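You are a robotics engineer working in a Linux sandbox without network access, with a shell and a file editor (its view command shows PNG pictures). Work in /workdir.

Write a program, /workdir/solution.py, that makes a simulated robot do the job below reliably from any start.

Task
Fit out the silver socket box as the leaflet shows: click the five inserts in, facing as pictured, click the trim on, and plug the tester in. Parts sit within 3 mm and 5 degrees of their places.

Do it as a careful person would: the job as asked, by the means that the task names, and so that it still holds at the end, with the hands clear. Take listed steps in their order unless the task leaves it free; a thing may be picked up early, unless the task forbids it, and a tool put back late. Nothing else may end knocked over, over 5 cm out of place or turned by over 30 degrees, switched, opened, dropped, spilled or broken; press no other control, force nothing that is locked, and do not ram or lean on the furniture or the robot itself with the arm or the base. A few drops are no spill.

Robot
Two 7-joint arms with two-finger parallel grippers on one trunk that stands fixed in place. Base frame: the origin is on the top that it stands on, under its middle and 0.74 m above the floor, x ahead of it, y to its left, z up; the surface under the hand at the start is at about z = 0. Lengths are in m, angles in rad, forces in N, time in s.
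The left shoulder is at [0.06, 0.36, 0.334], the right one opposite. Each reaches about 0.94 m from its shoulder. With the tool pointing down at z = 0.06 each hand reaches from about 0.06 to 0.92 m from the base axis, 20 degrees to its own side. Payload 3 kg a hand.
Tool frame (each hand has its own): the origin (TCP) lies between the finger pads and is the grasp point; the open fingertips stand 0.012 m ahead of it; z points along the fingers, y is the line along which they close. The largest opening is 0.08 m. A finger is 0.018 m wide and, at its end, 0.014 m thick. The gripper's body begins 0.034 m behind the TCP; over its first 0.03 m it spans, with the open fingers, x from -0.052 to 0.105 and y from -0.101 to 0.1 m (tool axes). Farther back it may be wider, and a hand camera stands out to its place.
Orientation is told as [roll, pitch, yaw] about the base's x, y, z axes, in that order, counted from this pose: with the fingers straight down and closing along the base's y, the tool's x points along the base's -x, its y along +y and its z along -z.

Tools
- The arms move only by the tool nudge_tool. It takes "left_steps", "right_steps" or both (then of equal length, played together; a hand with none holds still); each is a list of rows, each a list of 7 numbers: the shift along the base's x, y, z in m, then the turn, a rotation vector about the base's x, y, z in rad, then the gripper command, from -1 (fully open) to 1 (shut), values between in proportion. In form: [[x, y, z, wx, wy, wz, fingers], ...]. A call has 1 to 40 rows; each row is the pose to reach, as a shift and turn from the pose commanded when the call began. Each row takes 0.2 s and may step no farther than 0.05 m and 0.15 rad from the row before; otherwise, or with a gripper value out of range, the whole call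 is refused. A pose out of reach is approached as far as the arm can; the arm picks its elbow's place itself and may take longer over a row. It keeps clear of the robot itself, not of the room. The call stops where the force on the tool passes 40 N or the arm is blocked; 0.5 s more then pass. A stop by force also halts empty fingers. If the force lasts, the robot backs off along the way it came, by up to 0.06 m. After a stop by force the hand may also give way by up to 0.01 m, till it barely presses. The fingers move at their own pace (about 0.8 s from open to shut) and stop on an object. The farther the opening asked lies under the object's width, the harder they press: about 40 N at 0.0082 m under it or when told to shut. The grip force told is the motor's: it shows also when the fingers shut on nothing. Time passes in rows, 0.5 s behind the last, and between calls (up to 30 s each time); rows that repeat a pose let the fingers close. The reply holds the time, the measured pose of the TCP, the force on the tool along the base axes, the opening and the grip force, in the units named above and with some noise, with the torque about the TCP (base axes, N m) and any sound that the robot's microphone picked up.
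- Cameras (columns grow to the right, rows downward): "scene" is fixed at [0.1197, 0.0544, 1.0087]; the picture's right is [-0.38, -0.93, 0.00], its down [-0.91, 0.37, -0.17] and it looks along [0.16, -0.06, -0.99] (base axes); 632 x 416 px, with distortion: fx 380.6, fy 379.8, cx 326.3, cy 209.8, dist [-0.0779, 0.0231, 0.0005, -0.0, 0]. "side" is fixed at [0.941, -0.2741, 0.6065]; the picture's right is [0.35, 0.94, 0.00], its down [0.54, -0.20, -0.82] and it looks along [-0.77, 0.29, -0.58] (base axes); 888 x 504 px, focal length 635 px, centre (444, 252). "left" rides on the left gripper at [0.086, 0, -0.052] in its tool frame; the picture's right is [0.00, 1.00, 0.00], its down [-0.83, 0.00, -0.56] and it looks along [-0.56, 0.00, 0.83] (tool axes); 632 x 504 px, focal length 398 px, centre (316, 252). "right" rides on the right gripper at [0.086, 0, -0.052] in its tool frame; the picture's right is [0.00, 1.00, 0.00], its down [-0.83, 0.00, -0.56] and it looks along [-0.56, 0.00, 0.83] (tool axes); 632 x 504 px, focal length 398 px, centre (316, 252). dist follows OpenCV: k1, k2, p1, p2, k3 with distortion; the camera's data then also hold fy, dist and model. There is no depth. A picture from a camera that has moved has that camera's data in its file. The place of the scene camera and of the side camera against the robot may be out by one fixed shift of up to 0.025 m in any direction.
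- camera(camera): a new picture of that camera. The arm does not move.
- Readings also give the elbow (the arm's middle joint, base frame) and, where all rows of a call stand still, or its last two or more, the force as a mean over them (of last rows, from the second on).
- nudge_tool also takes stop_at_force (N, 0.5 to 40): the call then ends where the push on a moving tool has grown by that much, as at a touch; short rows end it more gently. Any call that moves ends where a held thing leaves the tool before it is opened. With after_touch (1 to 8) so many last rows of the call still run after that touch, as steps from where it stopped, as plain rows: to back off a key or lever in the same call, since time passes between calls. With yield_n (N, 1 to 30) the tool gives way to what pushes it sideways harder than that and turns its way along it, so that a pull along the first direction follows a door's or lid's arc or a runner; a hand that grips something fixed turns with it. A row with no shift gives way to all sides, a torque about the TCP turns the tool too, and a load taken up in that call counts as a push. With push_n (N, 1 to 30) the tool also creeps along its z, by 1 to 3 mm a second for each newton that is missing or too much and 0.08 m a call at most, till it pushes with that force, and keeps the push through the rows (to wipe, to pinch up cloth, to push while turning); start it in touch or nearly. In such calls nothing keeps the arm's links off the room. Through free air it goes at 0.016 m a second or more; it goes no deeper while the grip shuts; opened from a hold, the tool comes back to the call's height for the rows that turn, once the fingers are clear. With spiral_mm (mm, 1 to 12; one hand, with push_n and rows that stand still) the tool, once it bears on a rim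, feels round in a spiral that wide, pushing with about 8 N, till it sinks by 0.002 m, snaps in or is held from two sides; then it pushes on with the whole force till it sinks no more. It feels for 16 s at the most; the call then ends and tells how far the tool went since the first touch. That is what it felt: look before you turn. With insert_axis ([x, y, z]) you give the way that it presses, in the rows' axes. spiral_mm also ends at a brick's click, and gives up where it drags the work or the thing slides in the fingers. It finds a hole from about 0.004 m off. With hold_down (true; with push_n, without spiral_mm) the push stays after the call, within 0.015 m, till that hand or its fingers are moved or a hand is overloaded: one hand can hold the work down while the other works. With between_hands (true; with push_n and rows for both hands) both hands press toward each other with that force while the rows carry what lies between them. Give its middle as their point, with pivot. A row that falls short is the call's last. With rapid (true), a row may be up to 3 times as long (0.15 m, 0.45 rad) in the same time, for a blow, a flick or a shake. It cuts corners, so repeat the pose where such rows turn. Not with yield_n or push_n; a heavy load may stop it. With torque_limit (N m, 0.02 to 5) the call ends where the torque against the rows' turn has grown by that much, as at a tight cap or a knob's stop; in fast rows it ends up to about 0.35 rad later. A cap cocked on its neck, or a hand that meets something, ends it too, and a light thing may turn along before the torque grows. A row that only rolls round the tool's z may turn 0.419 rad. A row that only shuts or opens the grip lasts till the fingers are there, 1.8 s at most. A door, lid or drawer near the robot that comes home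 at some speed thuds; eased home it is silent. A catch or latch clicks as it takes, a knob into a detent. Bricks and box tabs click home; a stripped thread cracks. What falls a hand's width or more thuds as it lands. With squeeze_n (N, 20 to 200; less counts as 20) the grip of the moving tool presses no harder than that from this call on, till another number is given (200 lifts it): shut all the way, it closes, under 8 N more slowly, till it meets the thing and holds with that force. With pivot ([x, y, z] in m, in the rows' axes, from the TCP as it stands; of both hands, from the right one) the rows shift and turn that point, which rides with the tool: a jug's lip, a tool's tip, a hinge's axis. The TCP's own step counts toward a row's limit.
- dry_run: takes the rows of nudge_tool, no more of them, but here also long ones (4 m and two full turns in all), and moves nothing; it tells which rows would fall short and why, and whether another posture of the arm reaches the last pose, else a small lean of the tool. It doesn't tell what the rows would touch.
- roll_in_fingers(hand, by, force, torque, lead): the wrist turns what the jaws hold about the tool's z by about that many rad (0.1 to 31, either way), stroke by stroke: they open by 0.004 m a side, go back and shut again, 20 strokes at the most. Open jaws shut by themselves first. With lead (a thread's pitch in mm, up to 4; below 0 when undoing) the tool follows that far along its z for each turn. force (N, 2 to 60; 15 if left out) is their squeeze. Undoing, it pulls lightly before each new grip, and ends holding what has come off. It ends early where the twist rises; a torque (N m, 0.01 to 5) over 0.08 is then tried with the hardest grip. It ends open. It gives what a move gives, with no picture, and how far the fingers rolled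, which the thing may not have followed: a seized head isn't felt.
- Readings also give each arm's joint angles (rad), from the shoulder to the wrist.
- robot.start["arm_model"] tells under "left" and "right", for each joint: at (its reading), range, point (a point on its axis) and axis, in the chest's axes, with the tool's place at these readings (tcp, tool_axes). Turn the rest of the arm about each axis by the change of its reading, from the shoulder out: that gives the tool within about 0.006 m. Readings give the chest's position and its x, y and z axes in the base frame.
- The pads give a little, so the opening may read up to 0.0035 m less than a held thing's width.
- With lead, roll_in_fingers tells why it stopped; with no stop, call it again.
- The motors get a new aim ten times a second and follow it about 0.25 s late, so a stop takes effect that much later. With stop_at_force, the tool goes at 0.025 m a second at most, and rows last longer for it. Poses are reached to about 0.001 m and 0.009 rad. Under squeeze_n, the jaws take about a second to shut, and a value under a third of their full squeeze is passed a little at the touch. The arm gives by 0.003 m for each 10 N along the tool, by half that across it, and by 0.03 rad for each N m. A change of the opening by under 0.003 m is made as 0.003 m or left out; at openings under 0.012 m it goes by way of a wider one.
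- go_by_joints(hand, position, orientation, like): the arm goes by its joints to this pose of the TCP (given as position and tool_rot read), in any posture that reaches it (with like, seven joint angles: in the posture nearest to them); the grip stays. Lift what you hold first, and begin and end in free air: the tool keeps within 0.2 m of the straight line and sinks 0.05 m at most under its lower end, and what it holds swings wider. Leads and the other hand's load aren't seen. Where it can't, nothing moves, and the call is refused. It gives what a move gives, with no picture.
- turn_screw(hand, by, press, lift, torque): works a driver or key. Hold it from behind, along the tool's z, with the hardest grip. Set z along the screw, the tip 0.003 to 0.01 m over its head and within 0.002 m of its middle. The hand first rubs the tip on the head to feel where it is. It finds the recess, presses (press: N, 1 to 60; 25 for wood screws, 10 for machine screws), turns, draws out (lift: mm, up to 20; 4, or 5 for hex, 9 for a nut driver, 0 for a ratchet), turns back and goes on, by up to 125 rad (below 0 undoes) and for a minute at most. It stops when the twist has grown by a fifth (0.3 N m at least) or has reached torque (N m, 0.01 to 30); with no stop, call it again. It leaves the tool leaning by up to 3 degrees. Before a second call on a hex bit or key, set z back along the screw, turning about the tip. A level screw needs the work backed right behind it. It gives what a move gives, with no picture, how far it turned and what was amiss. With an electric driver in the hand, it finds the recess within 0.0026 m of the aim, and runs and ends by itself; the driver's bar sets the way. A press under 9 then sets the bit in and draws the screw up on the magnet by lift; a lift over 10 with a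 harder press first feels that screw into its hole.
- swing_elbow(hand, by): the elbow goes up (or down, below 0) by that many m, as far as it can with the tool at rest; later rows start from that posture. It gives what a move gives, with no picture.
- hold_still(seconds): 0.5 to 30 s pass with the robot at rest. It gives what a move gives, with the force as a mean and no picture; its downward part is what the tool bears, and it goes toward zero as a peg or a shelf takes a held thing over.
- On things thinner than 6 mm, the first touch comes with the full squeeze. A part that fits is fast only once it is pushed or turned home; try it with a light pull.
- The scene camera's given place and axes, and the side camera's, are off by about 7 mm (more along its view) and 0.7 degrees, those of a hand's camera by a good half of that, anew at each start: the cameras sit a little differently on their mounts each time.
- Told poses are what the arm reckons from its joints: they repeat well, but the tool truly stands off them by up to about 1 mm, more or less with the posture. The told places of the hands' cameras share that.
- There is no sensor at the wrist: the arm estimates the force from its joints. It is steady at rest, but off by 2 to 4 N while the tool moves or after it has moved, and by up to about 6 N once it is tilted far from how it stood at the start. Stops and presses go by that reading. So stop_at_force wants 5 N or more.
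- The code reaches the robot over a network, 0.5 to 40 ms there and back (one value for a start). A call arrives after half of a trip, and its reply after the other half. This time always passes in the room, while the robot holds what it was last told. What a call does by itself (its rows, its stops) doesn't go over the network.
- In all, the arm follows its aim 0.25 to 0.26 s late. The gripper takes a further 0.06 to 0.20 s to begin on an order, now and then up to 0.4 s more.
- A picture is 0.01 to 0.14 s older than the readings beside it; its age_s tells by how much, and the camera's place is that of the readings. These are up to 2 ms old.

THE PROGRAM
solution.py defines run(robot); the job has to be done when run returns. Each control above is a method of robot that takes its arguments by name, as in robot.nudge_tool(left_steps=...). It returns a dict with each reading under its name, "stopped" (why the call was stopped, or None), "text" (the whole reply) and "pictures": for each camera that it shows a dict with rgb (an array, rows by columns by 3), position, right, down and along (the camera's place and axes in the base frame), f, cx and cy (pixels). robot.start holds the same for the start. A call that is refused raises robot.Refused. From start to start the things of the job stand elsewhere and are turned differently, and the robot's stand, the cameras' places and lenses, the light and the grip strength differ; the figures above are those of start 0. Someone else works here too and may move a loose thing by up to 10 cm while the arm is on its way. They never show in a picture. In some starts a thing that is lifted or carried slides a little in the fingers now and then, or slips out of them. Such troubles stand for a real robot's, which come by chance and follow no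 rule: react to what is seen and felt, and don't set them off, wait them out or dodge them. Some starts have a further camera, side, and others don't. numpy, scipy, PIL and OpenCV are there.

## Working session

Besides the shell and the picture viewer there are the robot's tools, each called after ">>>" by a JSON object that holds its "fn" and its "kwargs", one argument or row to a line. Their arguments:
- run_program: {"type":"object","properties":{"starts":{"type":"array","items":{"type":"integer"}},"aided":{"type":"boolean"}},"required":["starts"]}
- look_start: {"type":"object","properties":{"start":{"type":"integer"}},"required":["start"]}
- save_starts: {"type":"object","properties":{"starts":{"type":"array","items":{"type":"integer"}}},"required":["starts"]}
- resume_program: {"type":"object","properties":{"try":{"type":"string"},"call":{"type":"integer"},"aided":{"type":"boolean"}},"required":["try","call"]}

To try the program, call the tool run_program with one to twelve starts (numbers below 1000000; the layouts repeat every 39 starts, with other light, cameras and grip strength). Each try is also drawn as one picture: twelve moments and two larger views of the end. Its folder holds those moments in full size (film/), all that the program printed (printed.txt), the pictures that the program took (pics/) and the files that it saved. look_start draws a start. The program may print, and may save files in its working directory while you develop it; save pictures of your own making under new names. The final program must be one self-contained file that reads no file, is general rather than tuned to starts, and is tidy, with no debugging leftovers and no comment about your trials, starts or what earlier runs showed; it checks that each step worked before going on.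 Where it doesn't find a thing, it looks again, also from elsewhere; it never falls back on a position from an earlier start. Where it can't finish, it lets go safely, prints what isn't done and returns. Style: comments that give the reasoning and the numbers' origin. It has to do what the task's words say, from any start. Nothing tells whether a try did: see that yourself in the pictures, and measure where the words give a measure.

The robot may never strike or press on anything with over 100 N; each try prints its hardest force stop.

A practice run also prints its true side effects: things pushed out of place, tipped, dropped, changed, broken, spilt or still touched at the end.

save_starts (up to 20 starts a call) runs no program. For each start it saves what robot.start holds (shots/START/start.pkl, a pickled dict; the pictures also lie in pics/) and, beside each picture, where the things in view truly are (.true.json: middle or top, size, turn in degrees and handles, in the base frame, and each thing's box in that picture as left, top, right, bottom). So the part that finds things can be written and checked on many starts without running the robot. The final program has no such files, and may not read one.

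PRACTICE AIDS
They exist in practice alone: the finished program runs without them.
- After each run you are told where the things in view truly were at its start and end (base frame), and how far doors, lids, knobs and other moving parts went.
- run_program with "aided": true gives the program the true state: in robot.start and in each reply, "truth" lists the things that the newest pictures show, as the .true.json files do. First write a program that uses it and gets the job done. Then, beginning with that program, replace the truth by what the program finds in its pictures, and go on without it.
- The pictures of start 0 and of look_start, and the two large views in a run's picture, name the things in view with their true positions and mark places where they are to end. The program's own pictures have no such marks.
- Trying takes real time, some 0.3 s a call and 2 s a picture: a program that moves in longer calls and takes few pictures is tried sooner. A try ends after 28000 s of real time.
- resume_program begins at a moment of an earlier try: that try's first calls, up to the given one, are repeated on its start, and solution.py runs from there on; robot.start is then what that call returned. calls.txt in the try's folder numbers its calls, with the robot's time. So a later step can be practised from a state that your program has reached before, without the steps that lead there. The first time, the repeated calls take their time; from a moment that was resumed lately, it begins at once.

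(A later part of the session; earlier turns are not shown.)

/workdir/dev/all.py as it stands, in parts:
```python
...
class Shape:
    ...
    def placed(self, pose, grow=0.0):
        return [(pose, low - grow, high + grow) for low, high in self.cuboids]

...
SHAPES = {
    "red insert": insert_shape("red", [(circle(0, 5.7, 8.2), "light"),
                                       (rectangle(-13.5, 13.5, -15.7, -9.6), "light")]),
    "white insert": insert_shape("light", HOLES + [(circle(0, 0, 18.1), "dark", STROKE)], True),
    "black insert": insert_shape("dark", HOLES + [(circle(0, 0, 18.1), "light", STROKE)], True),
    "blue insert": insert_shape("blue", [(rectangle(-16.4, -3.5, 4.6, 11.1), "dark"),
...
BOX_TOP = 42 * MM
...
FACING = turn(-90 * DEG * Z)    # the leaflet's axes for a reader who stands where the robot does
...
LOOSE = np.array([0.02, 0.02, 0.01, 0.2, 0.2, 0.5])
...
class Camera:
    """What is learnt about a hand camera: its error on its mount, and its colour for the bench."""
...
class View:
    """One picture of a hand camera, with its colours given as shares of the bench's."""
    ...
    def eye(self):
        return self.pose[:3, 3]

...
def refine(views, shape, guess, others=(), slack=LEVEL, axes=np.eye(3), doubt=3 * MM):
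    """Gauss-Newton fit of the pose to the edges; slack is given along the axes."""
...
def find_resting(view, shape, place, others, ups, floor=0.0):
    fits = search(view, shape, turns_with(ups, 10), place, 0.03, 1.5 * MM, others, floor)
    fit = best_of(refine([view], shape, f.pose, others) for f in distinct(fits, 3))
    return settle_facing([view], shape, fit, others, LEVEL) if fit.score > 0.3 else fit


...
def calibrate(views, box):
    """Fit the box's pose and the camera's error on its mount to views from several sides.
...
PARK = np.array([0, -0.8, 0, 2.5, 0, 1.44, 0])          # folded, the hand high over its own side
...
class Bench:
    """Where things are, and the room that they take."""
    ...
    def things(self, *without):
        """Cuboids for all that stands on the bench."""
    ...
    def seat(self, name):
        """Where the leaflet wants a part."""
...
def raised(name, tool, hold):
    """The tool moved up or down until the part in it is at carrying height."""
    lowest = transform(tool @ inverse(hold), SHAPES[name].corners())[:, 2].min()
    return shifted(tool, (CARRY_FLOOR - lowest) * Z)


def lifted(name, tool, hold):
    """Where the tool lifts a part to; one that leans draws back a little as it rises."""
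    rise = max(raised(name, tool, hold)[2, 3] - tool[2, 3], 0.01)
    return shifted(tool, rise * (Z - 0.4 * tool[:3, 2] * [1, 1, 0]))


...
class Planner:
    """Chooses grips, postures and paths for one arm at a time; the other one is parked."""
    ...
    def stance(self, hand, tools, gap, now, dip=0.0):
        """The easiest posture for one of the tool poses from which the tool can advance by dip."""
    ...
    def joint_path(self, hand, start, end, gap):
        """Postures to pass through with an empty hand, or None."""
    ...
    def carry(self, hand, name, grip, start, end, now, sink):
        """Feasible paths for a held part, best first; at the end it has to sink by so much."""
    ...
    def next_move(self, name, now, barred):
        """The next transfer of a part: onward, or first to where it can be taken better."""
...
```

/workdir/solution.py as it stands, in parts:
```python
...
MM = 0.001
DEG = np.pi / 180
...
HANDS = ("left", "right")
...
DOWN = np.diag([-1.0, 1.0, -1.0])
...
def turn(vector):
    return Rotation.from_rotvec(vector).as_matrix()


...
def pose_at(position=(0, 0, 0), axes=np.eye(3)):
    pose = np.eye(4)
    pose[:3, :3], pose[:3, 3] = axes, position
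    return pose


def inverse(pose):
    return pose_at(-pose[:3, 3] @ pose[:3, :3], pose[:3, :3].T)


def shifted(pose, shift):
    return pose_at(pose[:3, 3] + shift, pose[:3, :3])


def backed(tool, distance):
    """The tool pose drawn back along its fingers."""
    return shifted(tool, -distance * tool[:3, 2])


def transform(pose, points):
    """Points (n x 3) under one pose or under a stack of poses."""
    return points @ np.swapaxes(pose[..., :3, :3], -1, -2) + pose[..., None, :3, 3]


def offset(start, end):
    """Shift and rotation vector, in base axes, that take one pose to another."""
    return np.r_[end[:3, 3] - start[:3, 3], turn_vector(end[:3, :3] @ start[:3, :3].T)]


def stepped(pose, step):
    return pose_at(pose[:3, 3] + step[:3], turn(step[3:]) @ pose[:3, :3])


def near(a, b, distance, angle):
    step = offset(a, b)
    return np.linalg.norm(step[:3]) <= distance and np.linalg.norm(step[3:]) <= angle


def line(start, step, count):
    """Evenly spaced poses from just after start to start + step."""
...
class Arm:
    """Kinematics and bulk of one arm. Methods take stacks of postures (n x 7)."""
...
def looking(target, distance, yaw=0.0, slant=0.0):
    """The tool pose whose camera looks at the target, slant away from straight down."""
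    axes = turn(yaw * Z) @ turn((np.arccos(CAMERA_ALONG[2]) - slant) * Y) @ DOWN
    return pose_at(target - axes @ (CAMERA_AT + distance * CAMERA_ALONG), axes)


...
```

```bash
cd /workdir/dev && cat > parts/f_body.py <<'EOF'
# ------------------------------------------------------------------------------------ motion

OPEN = 0.08
FINGERTIP = 0.012       # how far the fingers reach past the TCP


class Trouble(Exception):
    """A step did not come off."""


class Body:
    """The robot's controls in terms of tool poses, and its newest readings."""

    def __init__(self, robot):
        self.robot, self.reading = robot, robot.start
        self.cameras = {hand: Camera() for hand in HANDS}
        self.asked_gap = {hand: OPEN for hand in HANDS}
        self.clicks = 0

    def tool(self, hand):
        axes = Rotation.from_euler("xyz", self.reading[hand + "_tool_rot"]).as_matrix()
        return pose_at(self.reading[hand + "_position"], axes @ DOWN)

    def joints(self, hand):
        return np.array(self.reading[hand + "_joint angles"])

    def gap(self, hand):
        return self.reading[hand + "_finger_gap"]

    def force(self, hand):
        return np.array(self.reading[hand + "_wrist_force"])

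    def picture(self, hand):
        picture = self.robot.camera(camera=hand)["pictures"][hand]
        return View(picture, self.cameras[hand], self.tool(hand), self.gap(hand))

    def _note(self, reply):
        self.reading = reply
        self.clicks += "click" in reply["text"]
        return not reply["stopped"]

    def rows(self, hand, steps, **options):
        """Play shifts and turns from the commanded pose; whether they ran to their end."""
        fingers = float(np.clip(1 - 2 * self.asked_gap[hand] / OPEN, -1, 1))
        rows = [[*map(float, step), fingers] for step in steps]
        return self._note(self.robot.nudge_tool(**{hand + "_steps": rows}, **options))

    def move(self, hand, poses, pace=0.03, **options):
        """Go through the poses by at most pace a row; whether the last one was reached."""
        way = [self.tool(hand)]
        for pose in poses:
            step = offset(way[-1], pose)
            count = max(np.linalg.norm(step[:3]) / pace, np.linalg.norm(step[3:]) / 0.13)
            way += list(line(way[-1], step, int(count) + 1))
        while len(way) > 1:
            # A call takes 40 rows, and its turn has to stay under a half turn to be unambiguous.
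            steps = list(itertools.takewhile(lambda step: np.linalg.norm(step[3:]) < 2.9,
                                             (offset(way[0], pose) for pose in way[1:41])))
            if not self.rows(hand, steps, **options):
                return False
            way = way[len(steps):]
        return True

    def settle(self, hand, pose):
        """One move ends up to 1 mm and 0.009 rad off; repeating it works that off."""
        for _ in range(5):
            if near(self.tool(hand), pose, 0.15 * MM, 0.002) or not self.move(hand, [pose], 0.01):
                break

    def set_gap(self, hand, gap):
        if abs(gap - self.asked_gap[hand]) > MM:
            self.asked_gap[hand] = gap
            # The fingers may start up to 0.6 s late: the repeated rows wait for them.
            self.rows(hand, np.zeros((3, 6)))

    def go(self, hand, tool, posture):
        try:
            return self._note(self.robot.go_by_joints(
                hand=hand, position=tool[:3, 3].tolist(), like=posture.tolist(),
                orientation=Rotation.from_matrix(tool[:3, :3] @ DOWN).as_euler("xyz").tolist()))
        except self.robot.Refused:
            return False


EOF
cat > exp1.py <<'EOF'

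import pickle
def tposeT(t,n):
    R=turn(t['yaw']*DEG*Z)
    if n=='tester': R=R@turn(t['tilt']*DEG*X); return pose_at(t['centre']+R[:,2]*.01,R)
    return pose_at(t['centre'],R)
def run(robot):
    np.set_printoptions(precision=2,suppress=True,linewidth=200)
    B=Body(robot);S=robot.start
    arms={h:Arm(S['arm_model'][h],pose_at(S['chest position'])) for h in HANDS}
    b=Bench([a.shoulder for a in arms.values()]);P=Planner(arms,b)
    for h in HANDS: B.move(h,[shifted(B.tool(h),(.42-B.tool(h)[2,3])*Z)])
    for h in HANDS: B.go(h,arms[h].pose(PARK),PARK)
    b.poses['box']=pose_at([.3,-.025,BOX_TOP],FACING);b.leaflet=pose_at([.535,.033,0],FACING)
    h='right';V=[]
    def travel(q):
        for w in P.joint_path(h,B.joints(h),q,B.gap(h)): B.go(h,arms[h].pose(w),w)
    for yaw in (-90,0,90):
        travel(P.stance(h,[looking(b.poses['box'][:3,3],.18,yaw*DEG,30*DEG)],.08,B.joints(h)));V.append(B.picture(h))
    f=calibrate(V,b.poses['box']);b.poses['box']=f.pose
    print('cal',f.score,offset(pose_at(axes=FACING),f.pose)*1000,offset(np.eye(4),B.cameras[h].mount)*1000)
    n='red insert'
    travel(P.stance(h,[looking([.469,-.241,.03],.25,0,20*DEG)],.08,B.joints(h)));v=B.picture(h)
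    f=find_resting(v,SHAPES[n],np.array([.469,-.241,.03]),b.things(n),[Z]);print(f);b.poses[n]=f.pose
    p=P.next_move(n,{k:B.joints(k) for k in HANDS},[]);print(p.hand,p.grip)
    travel(p.posture);v=B.picture(h);f=refine([v],SHAPES[n],b.poses[n],b.things(n));print('look',f.score,offset(b.poses[n],f.pose)*1000);b.poses[n]=f.pose
    B.set_gap(h,p.grip.opening);print(B.reading['text'])
    T=f.pose@p.grip.hold
    B.move(h,[backed(T,.04)]);B.move(h,[T],stop_at_force=8);print(offset(T,B.tool(h))*1000)
    B.set_gap(h,0);print(B.reading['text']);print({k:v for k,v in B.reading.items() if k not in('text','truth')})
    v=B.picture(h);f=refine([v],SHAPES[n],b.poses[n],b.things(n));print('closed',f.score,offset(b.poses[n],f.pose)*1000)
    f2=refine([v],SHAPES[n],f.pose,b.things(n),LOOSE);print('loose',f2.score,offset(f.pose,f2.pose)*1000)
    hold=inverse(f.pose)@B.tool(h)
    up=lifted(n,B.tool(h),hold);B.move(h,[up],.015)
    over=raised(n,p.goal.pose@hold,hold)
    path=next(P.carry(h,n,p.grip._replace(hold=hold),up,over,B.joints(h),.05));B.move(h,path)
    def show(tag,T): print(tag,offset(T,B.tool(h))*1000,B.force(h),B.gap(h),B.reading['stopped'],B.clicks)
    for rise in (.033,.032):
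        v=B.picture(h);g=B.tool(h)@inverse(hold)
        f=refine([v],SHAPES[n],g,b.things(n),LOOSE);print('held',f.score,offset(g,f.pose)*1000);hold=inverse(f.pose)@B.tool(h)
        oth=b.things(n,'box')+SHAPES[n].placed(f.pose,MM)
        fb=refine([v],SHAPES['box'],b.poses['box'],oth,np.array([2*MM,2*MM,MM,.003,.003,.005]));print('box',fb.score,offset(b.poses['box'],fb.pose)*1000)
        b.poses['box']=fb.pose
        T=shifted(b.seat(n)@hold,rise*Z)
        for k in range(4): B.move(h,[T],.01);show('settle',T)
    T=b.seat(n)@hold
    for k in range(13):
        B.rows(h,[[0,0,-.001,0,0,0],[0,0,-.002,0,0,0]]);show('down',T)
        if B.force(h)[2]>10: break
    B.picture(h)
    B.set_gap(h,.054);show('open',T);B.picture(h)
    B.move(h,[shifted(T,.05*Z)]);B.picture(h)
    top=pose_at(transform(b.seat(n),np.array([[0,0,.019+.012]]))[0],B.tool(h)[:3,:3])
    B.set_gap(h,.017);B.move(h,[shifted(top,.012*Z)],stop_at_force=8)
    for k in range(25):
        B.rows(h,[[0,0,-.001,0,0,0]]);show('press',top)
        if 'click' in B.reading['text']: print(B.reading['text'],list(B.reading))
        if B.force(h)[2]>30: break
    B.move(h,[shifted(top,.06*Z)]);B.set_gap(h,.08);v=B.picture(h)
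    f=refine([v],SHAPES[n],b.seat(n),b.things(n),LOOSE);print('seated',f.score,offset(b.seat(n),f.pose)*1000)
EOF
cat parts/*.py exp1.py > ../solution.py
```

```text
(no output)
```

>>> {"fn": "run_program", "kwargs": {
  "starts": [0],
  "aided": true
}}

```text
start 0: the program ran to its end; ended at 77 s after 79 calls; force stops 0; side effects: none; picture: runs/006_start0/film.png
truly, at the start (base frame, m): red breaker insert middle [0.469, -0.241, 0.019], turned 168.0 degrees; white socket insert middle [0.182, -0.081, 0.019], turned -116.0 degrees; black socket insert middle [0.294, -0.332, 0.019], turned 103.0 degrees; blue charger insert middle [0.397, 0.262, 0.019], turned -123.0 degrees; green network insert middle [0.236, 0.214, 0.019], turned -163.0 degrees; black trim frame middle [0.399, -0.055, 0.016], turned -93.0 degrees; yellow socket tester middle [0.187, 0.076, 0.018], turned 76.0 degrees; socket box leaflet middle [0.631, 0.033, 0.133], turned -104.0 degrees; tester stand middle [0.245, -0.245, 0.013], turned -90.0 degrees; trim rest middle [0.399, -0.055, 0.006], turned -93.0 degrees
truly, at the end (base frame, m): red breaker insert middle [0.471, -0.239, 0.019], turned 176.0 degrees; white socket insert middle [0.182, -0.081, 0.019], turned -116.0 degrees; black socket insert middle [0.294, -0.332, 0.019], turned 103.0 degrees; blue charger insert middle [0.397, 0.262, 0.019], turned -123.0 degrees; green network insert middle [0.236, 0.214, 0.019], turned -163.0 degrees; black trim frame middle [0.399, -0.055, 0.016], turned -93.0 degrees; yellow socket tester middle [0.187, 0.076, 0.018], turned 76.0 degrees; trim rest middle [0.399, -0.055, 0.006], turned -93.0 degrees; socket box leaflet middle [0.631, 0.033, 0.133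], turned -104.0 degrees; tester stand middle [0.245, -0.245, 0.013], turned -90.0 degrees
 [ 1.1 -0.5 -0.2] 0.0 None 0
down [-0.59  0.1  18.05 -3.02 -4.65  6.39] [ 0.5  0.5 -0.4] 0.0 None 0
down [-0.19 -0.   15.65 -3.02 -4.65  6.39] [-0.2  0.9 -0.5] 0.0 None 0
down [-0.49 -0.2  13.55 -3.02 -4.65  6.39] [-0.1 -0.7  0. ] 0.0 None 0
down [-0.59 -0.1  11.85 -3.02 -4.65  6.39] [ 1.2 -0.4 -0.8] 0.0 None 0
down [-0.59  0.1   9.65 -3.02 -4.65  6.39] [ 1.3  0.3 -0.7] 0.0 None 0
down [-0.49 -0.3   7.45 -3.02 -4.65  6.39] [ 0.9  0.1 -1.9] 0.0 None 0
down [-0.39 -0.3   5.95 -3.02 -4.65  6.39] [ 0.8  0.5 -1.6] 0.0 None 0
open [-0.39 -0.3   5.95 -3.02 -4.65  6.39] [ 0.8  0.5 -1.6] 0.0535 None 0
press [ 0.25  0.6  11.29  0.    0.    0.  ] [-0.4 -0.2 -1.1] 0.0166 None 0
press [ 0.45  0.6  10.09  0.03  0.99 -0.11] [-0.9 -0.6 -1.4] 0.0166 None 0
press [ 0.15  0.7   8.99  0.03  0.99 -0.11] [ 0.2 -0.5 -0.2] 0.0166 None 0
press [ 0.45  0.8   8.09  0.03  0.99 -0.11] [ 0.2 -0.3 -0.6] 0.0166 None 0
press [ 0.25  0.8   6.99  0.03  0.99 -0.11] [ 1.  -0.2 -1.2] 0.0166 None 0
press [ 0.05  0.8   5.79  0.03  0.99 -0.11] [ 1.9  0.1 -0.9] 0.0166 None 0
press [ 0.45  0.5   4.99  0.03  0.99 -0.11] [ 0.5  0.  -1.4] 0.0166 None 0
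press [ 0.45  0.5   3.79  0.03  0.99 -0.11] [ 0.   0.5 -1.1] 0.0166 None 0
press [0.35 0.6  3.99 0.   0.   0.  ] [ 0.   0.5 -1. ] 0.0166 None 0
press [0.45 0.8  2.39 0.   0.   0.  ] [ 0.9  0.6 -1.7] 0.0166 None 0
press [0.35 0.9  1.09 0.   0.   0.  ] [ 0.9  0.8 -1.9] 0.0166 None 0
press [0.35 0.7  0.29 0.   0.   0.  ] [ 0.9  0.7 -2.1] 0.0166 None 0
press [ 0.35  0.9  -1.01  0.    0.    0.  ] [ 0.7  0.8 -1.6] 0.0166 None 0
press [-0.05  0.2  -1.91  0.    0.    0.  ] [ 0.7  1.4 -1.6] 0.0166 None 0
press [-0.15  0.3  -2.71  0.03  0.99 -0.11] [ 1.2  1.4 -1.9] 0.0166 None 0
press [-0.15  0.5  -3.91  0.03  0.99 -0.11] [ 1.8  1.1 -2.3] 0.0166 None 0
press [-0.15  0.3  -5.11  0.03  0.99 -0.11] [ 1.3  1.6 -1.4] 0.0166 None 0
press [-0.05  0.1  -6.01  0.03  0.99 -0.11] [ 1.3  1.2 -0.6] 0.0166 None 0
press [-0.05  0.1  -6.21  0.03  0.99 -0.11] [1.2 0.1 2.1] 0.0166 None 0
press [-0.05  0.1  -6.21  0.09  2.98 -0.34] [1.3 0.  3. ] 0.0166 None 0
press [ 0.05  0.2  -6.31  0.09  2.98  0.66] [ 0.9 -1.2  5.9] 0.0168 None 0
press [ 0.05  0.2  -6.31  2.11  3.91  1.54] [ 0.6 -2.3  8.9] 0.0168 None 0
press [ 0.15  0.2  -6.41  2.17  5.9   1.32] [ 0.3 -3.3 11.9] 0.0168 None 0
press [ 0.15  0.2  -6.41  2.22  7.89  2.09] [ 0.  -4.4 15. ] 0.0168 None 0
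press [ 0.25  0.2  -6.51  3.28  9.85  1.87] [-0.4 -5.5 17.8] 0.0168 None 0
seated 0.0 [  0.69   1.11  -1.07 -18.73  -9.76  67.67]
```

```bash
cd /workdir && head -75 runs/006_start0/printed.txt | cut -c1-900; sed -n 10,30p runs/006_start0/calls.txt
```

```text
cal 0.9484027350096518 [300.45 -25.05  42.     0.09   0.01   2.57] [ 2.18 -1.85 -1.2  -0.41 -1.7  -2.14]
Fit(score=np.float64(0.8738494013976881), pose=array([[-0.98, -0.2 ,  0.  ,  0.47],
       [ 0.2 , -0.98, -0.  , -0.24],
       [ 0.  , -0.  ,  1.  ,  0.02],
       [ 0.  ,  0.  ,  0.  ,  1.  ]]))
right Grip(hold=array([[ 1.  , -0.  , -0.  ,  0.  ],
       [ 0.  , -1.  ,  0.  ,  0.  ],
       [-0.  , -0.  , -1.  ,  0.02],
       [ 0.  ,  0.  ,  0.  ,  1.  ]]), width=0.045, opening=np.float64(0.061), cost=np.float64(0.00035331424575418043))
look 0.9027595762771241 [ 0.39 -0.42  0.01  0.72  0.82  0.26]
t: 19.9
left_position: [0.3705, 0.36, 0.4386]
left_tool_rot: [-0.002, -0.003, 0.0]
left_wrist_force: [0.9, -1.3, -1.1]
left_mean force: [0.89, -1.34, -1.09]
left_moment: [0.12, 0.11, 0.1]
left_finger_gap: 0.0799
left_grasp_force: 0.1
left_joint angles: [0.002, -0.803, -0.002, 2.503, 0.002, 1.438, 0.0]
left_elbow: [-0.1101, 0.3599, 0.613]
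right_position: [0.4688, -0.2408, 0.1118]
right_tool_rot: [0.001, 0.004, -0.199]
right_wrist_force: [0.8, 1.2, -0.4]
right_mean force: [0.78, 1.22, -0.44]
right_moment: [-0.06, 0.11, 0.12]
right_finger_gap: 0.061
right_grasp_force: 0.1
right_joint angles: [-0.398, 0.124, 0.646, 2.642, -0.18, 0.408, 0.611]
right_elbow: [0.1752, -0.3552, 0.639]
right joints allow a turn about the tool's z of: [1.571, -4.887]
chest position: [0.0, 0.0001, 0.3342]
chest axes: [[1.0, 0.0, 0.0], [0.0, 1.0, 0.0], [0.0, 0.0, 1.0]]
[ 0.08 -0.2   0.56 -0.07  4.15 -1.4 ]
t: 24.5
left_position: [0.3705, 0.3601, 0.4386]
left_tool_rot: [-0.002, -0.003, 0.0]
left_wrist_force: [0.9, -1.4, -1.1]
left_mean force: [0.88, -1.33, -1.09]
left_moment: [0.11, 0.11, 0.08]
left_finger_gap: 0.0799
left_grasp_force: 0.1
left_joint angles: [0.002, -0.803, -0.002, 2.503, 0.002, 1.438, 0.0]
left_elbow: [-0.1101, 0.3599, 0.613]
right_position: [0.4692, -0.2417, 0.0376]
right_tool_rot: [0.0, 0.005, -0.201]
right_wrist_force: [1.4, 1.3, -2.2]
right_mean force: [1.33, 1.26, -2.11]
right_moment: [0.01, 0.24, 0.1]
right_finger_gap: 0.0442
right_grasp_force: 40.0
right_joint angles: [-0.201, 0.375, 0.37, 2.578, -0.552, 0.253, 0.885]
right_elbow: [0.249, -0.3681, 0.6]
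right joints allow a turn about the tool's z of: [2.443, -4.887]
chest position: [0.0, 0.0001, 0.3342]
chest axes: [[1.0, 0.0, 0.0], [0.0, 1.0, 0.0], [0.0, 0.0, 1.0]]
{'stopped': None, 't': 24.5, 'left_position': [0.3705, 0.3601, 0.4386], 'left_tool_rot': [-0.002, -0.003, 0.0], 'left_wrist_force': [0.9, -1.4, -1.1], 'left_mean force': [0.88, -1.33, -1.09], 'left_moment': [0.11, 0.11, 0.08], 'left_finger_gap': 0.0799, 'left_grasp_force': 0.1, 'left_joint angles': [0.002, -0.803, -0.002, 2.503, 0.002, 1.438, 0.0], 'left_elbow': [-0.1101, 0.3599, 0.613], 'right_position': [0.4692, -0.2417, 0.0376], 'right_tool_rot': [0.0, 0.005, -0.201], 'right_wrist_force': [1.4, 1.3, -2.2], 'right_mean force': [1.33, 1.26, -2.11], 'right_moment': [0.01, 0.24, 0.1], 'right_finger_gap': 0.0442, 'right_grasp_force': 40.0, 'right_joint angles': [-0.201, 0.375, 0.37, 2.578, -0.552, 0.253, 0.885], 'right_elbow': [0.249, -0.3681, 0.6], "right joints allow a turn about the tool's z of": [2.443, -4.887], 'chest position': [0.0, 0.0001, 0.3342], 'chest axes': [[1.0, 0.0, 0.0], [
closed 0.8591885031488585 [-0.   -0.52  0.32  1.14  2.94  0.21]
loose 0.8631118524654775 [-0.1   0.03  0.06  2.07  2.07  0.39]
held 0.11963929817143487 [ -0.67   0.86   1.27 147.11  56.16  39.93]
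box 0.9292827409137447 [ 0.45 -0.03  0.31  0.18 -0.04 -0.35]
settle [-0.05  0.06 -1.05 -5.82  2.48 -3.9 ] [ 0.1  0.  -0.1] 0.0 None 0
settle [-0.05  0.16  0.95  2.95 -2.87 -3.17] [ 1.3  0.  -0.2] 0.0 None 0
settle [-0.15 -0.04 -0.25  2.96 -2.86  4.83] [ 0.9  0.6 -0.4] 0.0 None 0
settle [-0.35 -0.04 -0.35 -5.82  2.48 -3.9 ] [ 0.3  0.  -0.7] 0.0 None 0
held 0.20098149766311504 [  0.21  -0.1   -3.27 -30.13 -28.64 -10.04]
box 0.5189343942347742 [-0.07 -0.1   0.17  0.04 -0.02  0.39]
settle [ 1.41 -0.2   0.85  5.1   0.1   4.8 ] [ 1.   0.  -1.5] 0.0 None 0
settle [-0.69 -0.4   0.35  0.16  2.22 -3.43] [ 2.1 -0.1 -1.7] 0.0 None 0
settle [ 0.61  0.5   0.05  0.22  4.21 -3.67] [ 1.6  0.1 -2.3] 0.0 None 0
settle [-0.69  0.1  -0.15 -3.02 -4.65  6.39] [ 1.5  0.2 -1.7] 0.0 None 0
down [-0.69  0.4  29.65 -3.02 -4.65  6.39] [ 0.7 -0.7 -0.5] 0.0 None 0
down [-0.59  0.4  27.85 -3.02 -4.65  6.39] [ 0.1 -0.9 -0.7] 0.0 None 0
down [-0.59 -0.   25.35 -3.02 -4.65  6.39] [ 0.4 -0.8  0. ] 0.0 None 0
down [-0.49  0.2  23.25 -3.02 -4.65  6.39] [ 0.5 -0.8 -0.8] 0.0 None 0
down [-0.49  0.1  21.85 -3.02 -4.65  6.39] [ 1.  -0.5 -0.5] 0.0 None 0
10 13.4 s camera
11 16.2 s go_by_joints
12 16.2 s camera
13 18.6 s go_by_joints
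14 18.6 s camera
15 19.9 s nudge_tool
16 20.9 s nudge_tool
17 22.9 s nudge_tool
18 24.5 s nudge_tool
19 24.5 s camera
20 26.0 s nudge_tool
21 32.5 s nudge_tool
22 32.5 s camera
23 33.7 s nudge_tool
24 34.4 s nudge_tool
25 35.1 s nudge_tool
26 35.8 s nudge_tool
27 35.8 s camera
28 36.6 s nudge_tool
29 37.3 s nudge_tool
30 38.0 s nudge_tool
```

View /workdir/runs/006_start0/film.png

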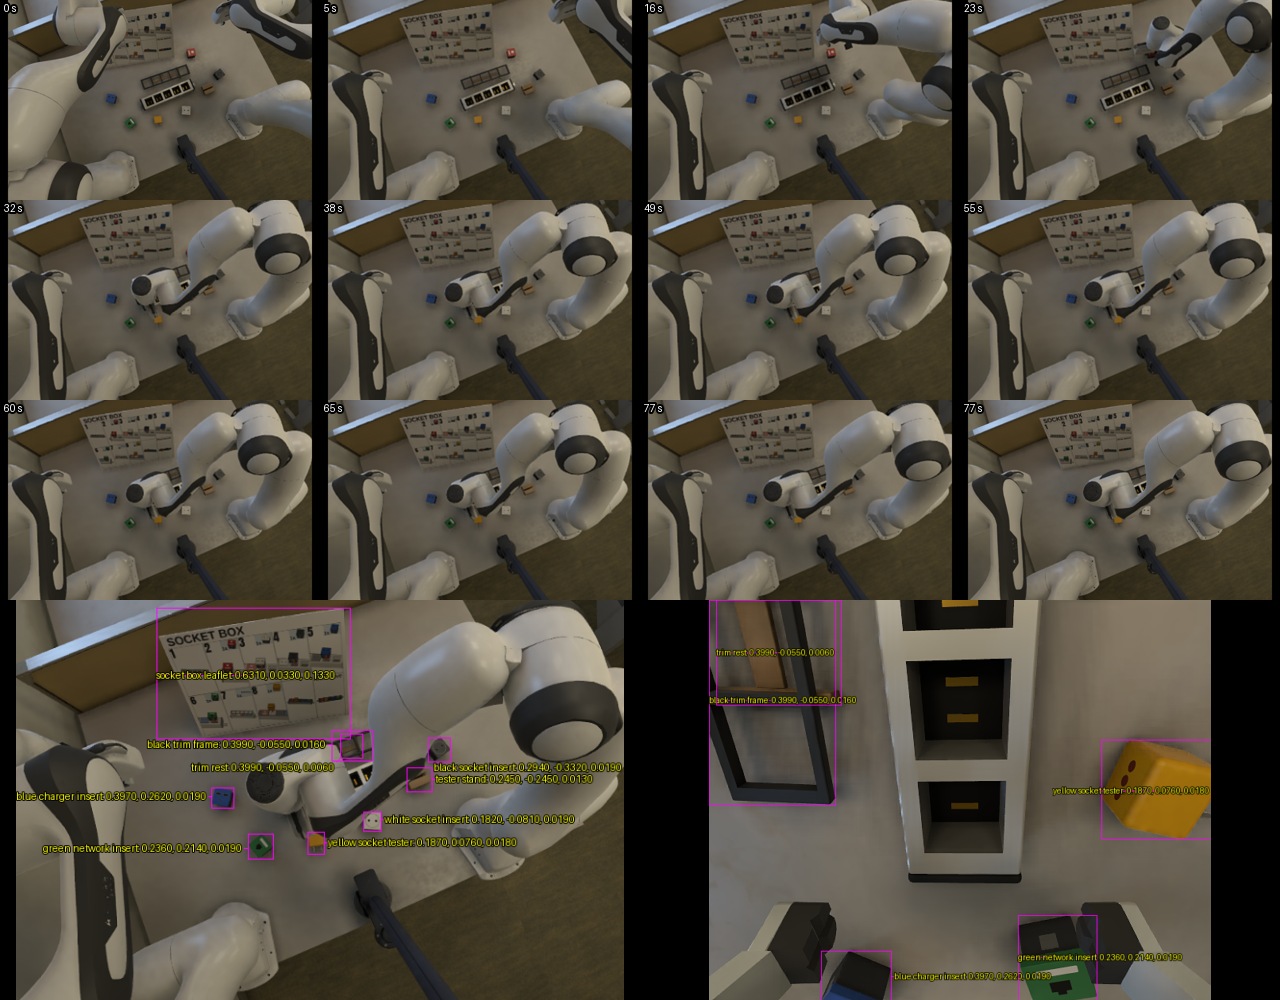

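```bash
cd /workdir && python - <<'EOF'
import cv2,glob,numpy as np
fs=sorted(glob.glob('runs/006_start0/pics/0[12]*right.png'));print(fs)
ims=[cv2.imread(f)[::-1,::-1] for f in fs[2:4]]
cv2.imwrite('v/a.png',np.hstack(ims))
EOF
cd dev; cat > exp2.py <<'EOF'

def run(robot):
    np.set_printoptions(precision=2,suppress=True,linewidth=200)
    B=Body(robot);h='right';B.asked_gap[h]=0
    T=B.tool(h)
    B.move(h,[shifted(T,.068*Z)],.015);print(B.reading['stopped'],B.tool(h)[:3,3],B.gap(h));print(B.reading['text'][-400:]);B.picture(h)
    def show(tag,T): print(tag,offset(T,B.tool(h))*1000,B.force(h),B.gap(h),B.reading['stopped'],B.clicks)
    rng=np.random.default_rng(0)
    for gain,n in ((1,1),(1,4),(.5,1),(.5,4),(1,1),(1,4),(.5,1),(.5,4)):
        G=stepped(shifted(T,.1*Z),rng.normal(0,1,6)*[.01,.01,.01,.05,.05,.1])
        B.move(h,[G],.01);show('first %s %s'%(gain,n),G)
        for k in range(4):
            B.rows(h,np.outer(np.arange(1,n+1)/n,gain*offset(B.tool(h),G)));show('   ',G)
EOF
cat parts/*.py exp2.py > ../solution.py
```

```text
['runs/006_start0/pics/010_right.png', 'runs/006_start0/pics/012_right.png', 'runs/006_start0/pics/015_right.png', 'runs/006_start0/pics/017_right.png', 'runs/006_start0/pics/023_right.png', 'runs/006_start0/pics/027_right.png']
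```

View /workdir/v/a.png

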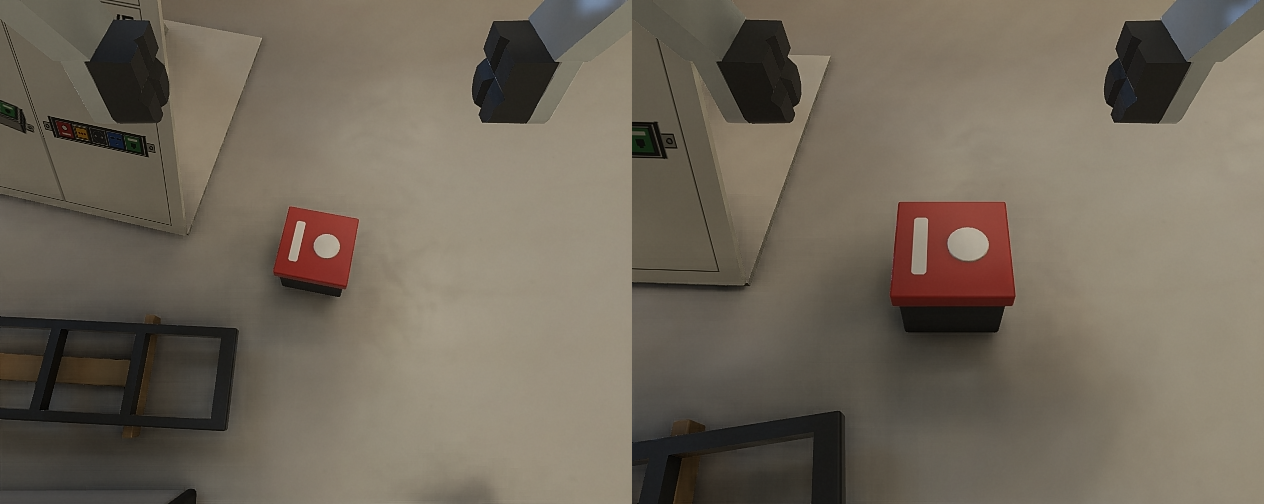

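>>> {"fn": "resume_program", "kwargs": {
  "try": "006_start0",
  "call": 19,
  "aided": true
}}

```text
start 0: the program ran to its end; ended at 68 s after 42 calls; force stops 0; side effects: none; picture: runs/007_start0/film.png
truly, at the start (base frame, m): red breaker insert middle [0.469, -0.241, 0.019], turned 168.0 degrees; white socket insert middle [0.182, -0.081, 0.019], turned -116.0 degrees; black socket insert middle [0.294, -0.332, 0.019], turned 103.0 degrees; blue charger insert middle [0.397, 0.262, 0.019], turned -123.0 degrees; green network insert middle [0.236, 0.214, 0.019], turned -163.0 degrees; black trim frame middle [0.399, -0.055, 0.016], turned -93.0 degrees; yellow socket tester middle [0.187, 0.076, 0.018], turned 76.0 degrees; socket box leaflet middle [0.631, 0.033, 0.133], turned -104.0 degrees; tester stand middle [0.245, -0.245, 0.013], turned -90.0 degrees; trim rest middle [0.399, -0.055, 0.006], turned -93.0 degrees
truly, at the end (base frame, m): red breaker insert middle [0.472, -0.243, 0.019], turned 166.0 degrees; white socket insert middle [0.182, -0.081, 0.019], turned -116.0 degrees; black socket insert middle [0.294, -0.332, 0.019], turned 103.0 degrees; blue charger insert middle [0.397, 0.262, 0.019], turned -123.0 degrees; green network insert middle [0.236, 0.214, 0.019], turned -163.0 degrees; black trim frame middle [0.399, -0.055, 0.016], turned -93.0 degrees; yellow socket tester middle [0.187, 0.076, 0.018], turned 76.0 degrees; trim rest middle [0.399, -0.055, 0.006], turned -93.0 degrees; tester stand middle [0.245, -0.245, 0.013], turned -90.0 degrees; socket box leaflet middle [0.631, 0.033, 0.133], turned -104.0 degrees
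one 0
first 1 4 [-0.54  0.23 -0.16  0.09  1.04  4.94] [-1.6 -0.1 -1.5] 0.0 None 0
    [-0.04  0.03  0.24  2.05  0.65 -4.99] [-0.7  0.6 -1.7] 0.0 None 0
    [-0.04  0.03  0.14  2.05  0.66  6.01] [-0.9  0.5 -2. ] 0.0 None 0
    [ 0.86 -0.47  0.04 -1.48 -6.8  -3.06] [-0.7  0.3 -0.9] 0.0 None 0
    [-0.04 -0.07  0.04 -6.37  4.37 -3.32] [-0.8 -0.4 -1.1] 0.0 None 0
first 0.5 1 [-0.15  0.09 -0.04  2.99 -4.35  2.39] [ 1.5  0.3 -2. ] 0.0 None 0
    [-0.05  0.19  0.06  1.5  -1.95  2.33] [ 1.5  0.4 -2. ] 0.0 None 0
    [-0.05  0.19 -0.04  5.28  5.38  2.37] [ 1.7  0.6 -1.4] 0.0 None 0
    [-0.05  0.29 -0.04  1.27 -2.92  2.33] [ 1.5  1.4 -1.6] 0.0 None 0
    [-0.05  0.29 -0.04  1.27 -2.92  2.33] [ 1.5  1.4 -1.6] 0.0 None 0
first 0.5 4 [ 0.38 -0.83 -0.01 -2.32  5.7  -2.83] [-0.5  0.4 -2.4] 0.0 None 0
    [-0.32 -0.33 -0.01 -2.66  3.73 -2.84] [ 0.5 -0.1 -1.7] 0.0 None 0
    [-0.32 -0.33 -0.01 -2.32  5.7  -2.83] [ 0.5 -0.1 -1.6] 0.0 None 0
    [-0.02  0.17 -0.01  1.12 -4.    4.24] [-0.8  0.2 -2.7] 0.0 None 0
    [-0.02  0.07 -0.11  1.28 -3.02  3.24] [-0.7  0.2 -2.7] 0.0 None 0
first 1 1 [-0.03  0.16  0.33 -1.01  0.36 -4.49] [ 1.5 -0.5 -1.2] 0.0 None 0
    [-0.13  0.16  0.33  0.96  0.   -4.43] [ 1.6 -0.6 -1.1] 0.0 None 0
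    [-0.03  0.06 -0.77  0.96  0.01  5.57] [ 1.2  0.1 -1.2] 0.0 None 0
    [0.07 0.26 0.63 0.96 0.   3.57] [ 1.7  0.5 -1.1] 0.0 None 0
    [-0.13 -0.54 -0.37  0.96  0.   -4.43] [ 1.8  0.  -1.6] 0.0 None 0
first 1 4 [-0.4   0.39  0.29 -7.12 -2.34  1.27] [ 0.9  0.5 -2.7] 0.0 None 0
    [ 0.6   0.09 -0.11  3.89  2.92  1.07] [ 1.  -0.3 -1.6] 0.0 None 0
    [-0.5  -0.41 -0.11  3.89  2.92  1.07] [ 2.   0.6 -2.8] 0.0 None 0
    [ 0.2  -0.21 -0.11 -7.94 -1.19  1.29] [ 1.2 -0.1 -2.6] 0.0 None 0
    [ 0.2  -0.41 -0.21  0.61 -4.64  1.12] [ 0.7 -0.1 -1.8] 0.0 None 0
first 0.5 1 [ 0.04  0.1   0.26 -1.81  2.14 -4.84] [ 1.   0.  -1.4] 0.0 None 0
    [-0.16  0.3   0.06  4.11  0.83  1.45] [ 1.   0.5 -1.9] 0.0 None 0
    [-0.16  0.2  -0.04  3.12  0.88 -0.6 ] [ 1.1  0.5 -1.8] 0.0 None 0
    [-0.16  0.2  -0.04  3.12  0.88 -0.6 ] [ 1.   0.4 -1.8] 0.0 None 0
    [-0.16  0.2  -0.04  3.12  0.88 -0.6 ] [ 1.1  0.4 -1.8] 0.0 None 0
first 0.5 4 [ 0.14  0.19 -0.54 -4.86  1.25  1.19] [ 1.   0.1 -1.1] 0.0 None 0
    [ 0.24  0.09  0.66 -3.88 -0.76  1.11] [ 1.7  0.3 -1.3] 0.0 None 0
    [ 0.24  0.09  0.66 -3.88 -0.76  1.11] [ 1.8  0.4 -1.3] 0.0 None 0
    [ 0.24  0.09 -0.34 -3.88 -0.76  1.11] [ 1.3  0.5 -1.5] 0.0 None 0
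    [ 0.24  0.09 -0.34 -3.88 -0.76  1.11] [ 1.2  0.5 -1.6] 0.0 None 0
```

```bash
cd /workdir && head -14 runs/007_start0/printed.txt | cut -c1-600; ls runs/007_start0/pics runs/006_start0/pics| grep png; python - <<'EOF'
import cv2,glob,numpy as np
a=cv2.imread('runs/006_start0/pics/023_right.png')[::-1,::-1]
b=cv2.imread('runs/006_start0/pics/017_right.png')[::-1,::-1]
g=lambda im:np.clip(255*(im/255.)**.5,0,255).astype(np.uint8)
A=cv2.resize(g(a[:250,110:530]),None,fx=3,fy=3,interpolation=cv2.INTER_CUBIC)
Bm=cv2.resize(g(np.hstack([b[:150,60:200],b[:150,440:580]])),None,fx=4.5,fy=4.5,interpolation=cv2.INTER_CUBIC)
cv2.imwrite('v/a.png',np.vstack([A,Bm]))
EOF
```

```text
stopped in row 5 (right hand): the held thing left the tool; the commanded pose is now the measured one [ 0.47 -0.24  0.11] 0.0288
ght_grasp_force: 0.1
right_joint angles: [-0.382, 0.147, 0.621, 2.641, -0.218, 0.389, 0.635]
right_elbow: [0.182, -0.357, 0.6371]
right joints allow a turn about the tool's z of: [1.571, -4.887]
chest position: [0.0, 0.0001, 0.3342]
chest axes: [[1.0, 0.0, 0.0], [0.0, 1.0, 0.0], [0.0, 0.0, 1.0]]
stopped in row 5 (right hand): the held thing left the tool; the commanded pose is now the measured one
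first 1 1 [0.24 0.42 0.4  0.2  1.37 0.91] [ 0.3  0.  -1.5] 0.0 None 0
    [-0.16 -0.58 -0.9   0.2   1.37 -1.09] [-0.2 -0.4 -1.2] 0.0 None 0
    [ 0.34  0.52  0.3   0.2   1.37 -1.09] [ 0.1  0.4 -0.4] 0.0 None 0
    [-0.26 -0.68  0.1  -1.94 -5.37 -1.11] [ 1.3 -0.2 -1. ] 0.0 None 0
    [ 0.14  0.52 -0.    0.2   1.37 -1.09] [ 1.1 -0.5 -1.3] 0.0 None 0
first 1 4 [-0.54  0.23 -0.16  0.09  1.04  4.94] [-1.6 -0.1 -1.5] 0.0 None 0
000_left.png
000_right.png
000_scene.png
000_side.png
007_right.png
010_right.png
012_right.png
015_right.png
017_right.png
023_right.png
027_right.png
032_right.png
053_right.png
055_right.png
057_right.png
092_right.png
024_right.png
026_right.png
```

View /workdir/v/a.png

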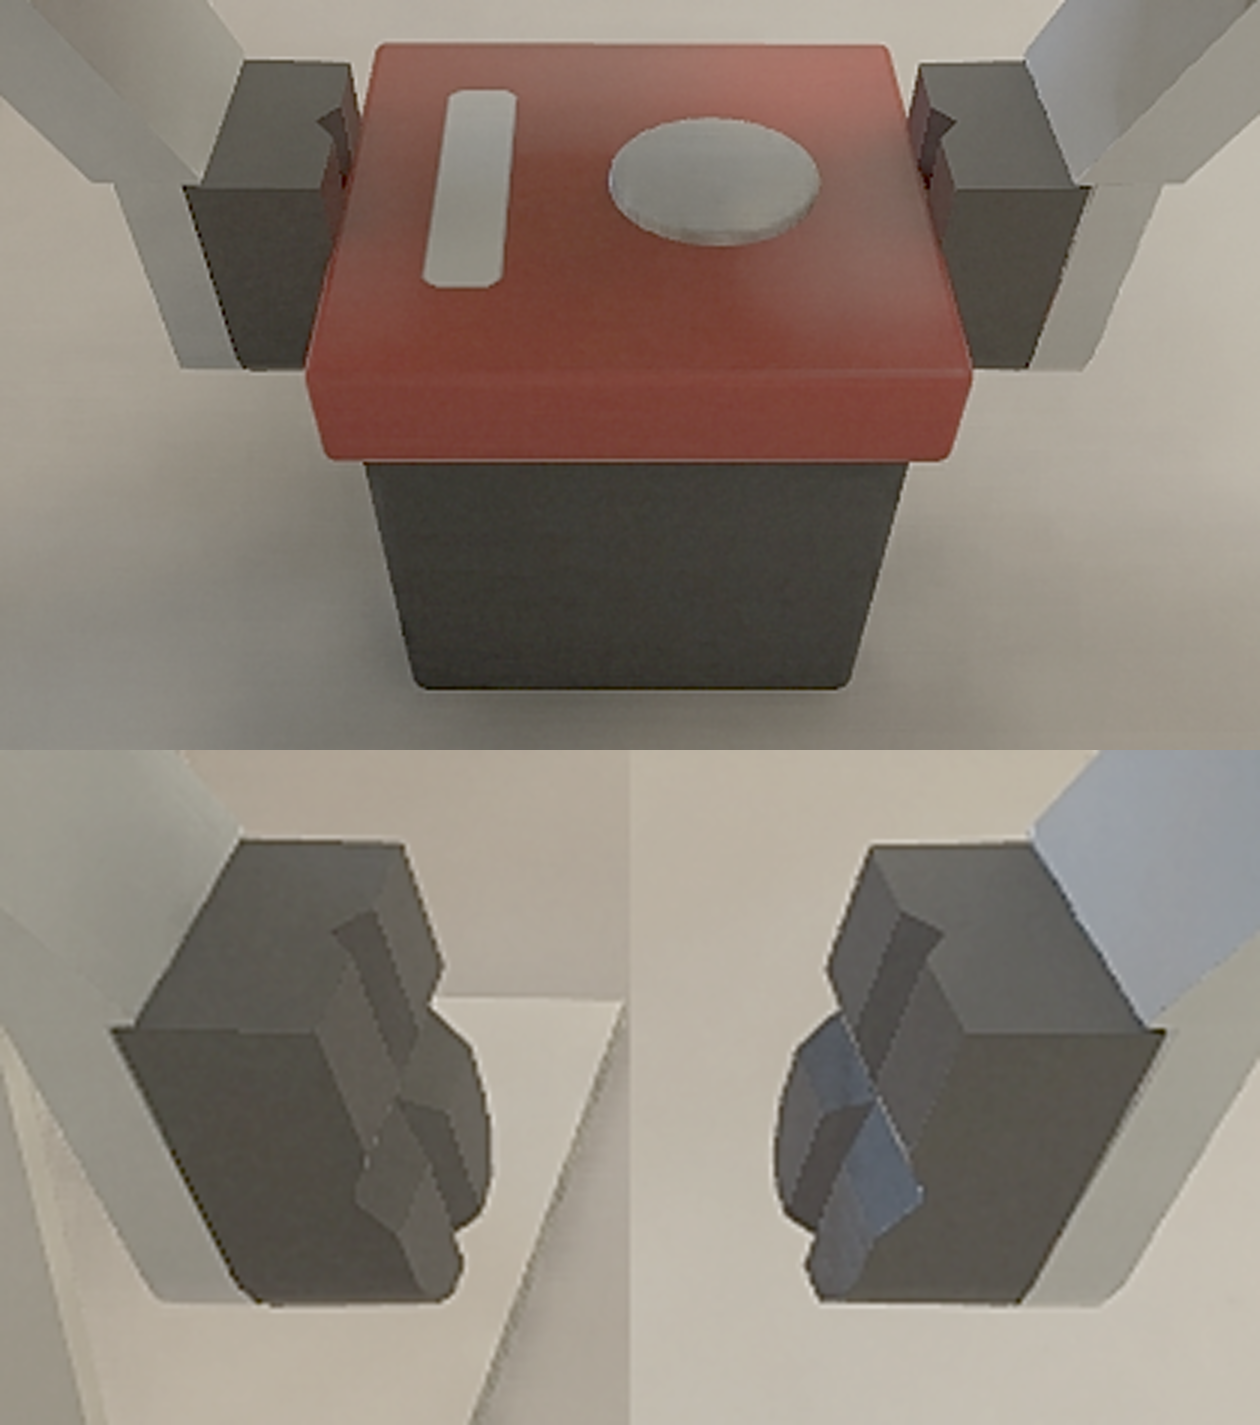

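```bash
cd /workdir/dev && python - <<'EOF'
s=open('exp1.py').read()
a=s.index("    travel(P.stance(h,[looking([.469");b=s.index("    over=raised")
body=''.join('    '+l+'\n' for l in s[a:b].splitlines())
s=s[:a]+"    for attempt in range(3):\n"+body+"        if B.gap(h)>.04 and not B.reading['stopped']: break\n        print('LOST');B.set_gap(h,.08)\n"+s[b:]
s=s.replace(";print(B.reading['text'])\n","\n").replace(";print(B.reading['text']);print({k:v for k,v in B.reading.items() if k not in('text','truth')})","")
s=s.replace("for k in range(4): B.move(h,[T],.01);show('settle',T)","B.move(h,[T],.01)\n        for k in range(2): B.rows(h,[.5*offset(B.tool(h),T)]);show('settle',T)")
s=s.replace("shifted(top,.012*Z)","shifted(top,.014*Z)").replace("range(25)","range(30)")
open('exp1.py','w').write(s)
EOF
cat parts/*.py exp1.py > ../solution.py
```

```text
(no output)
```

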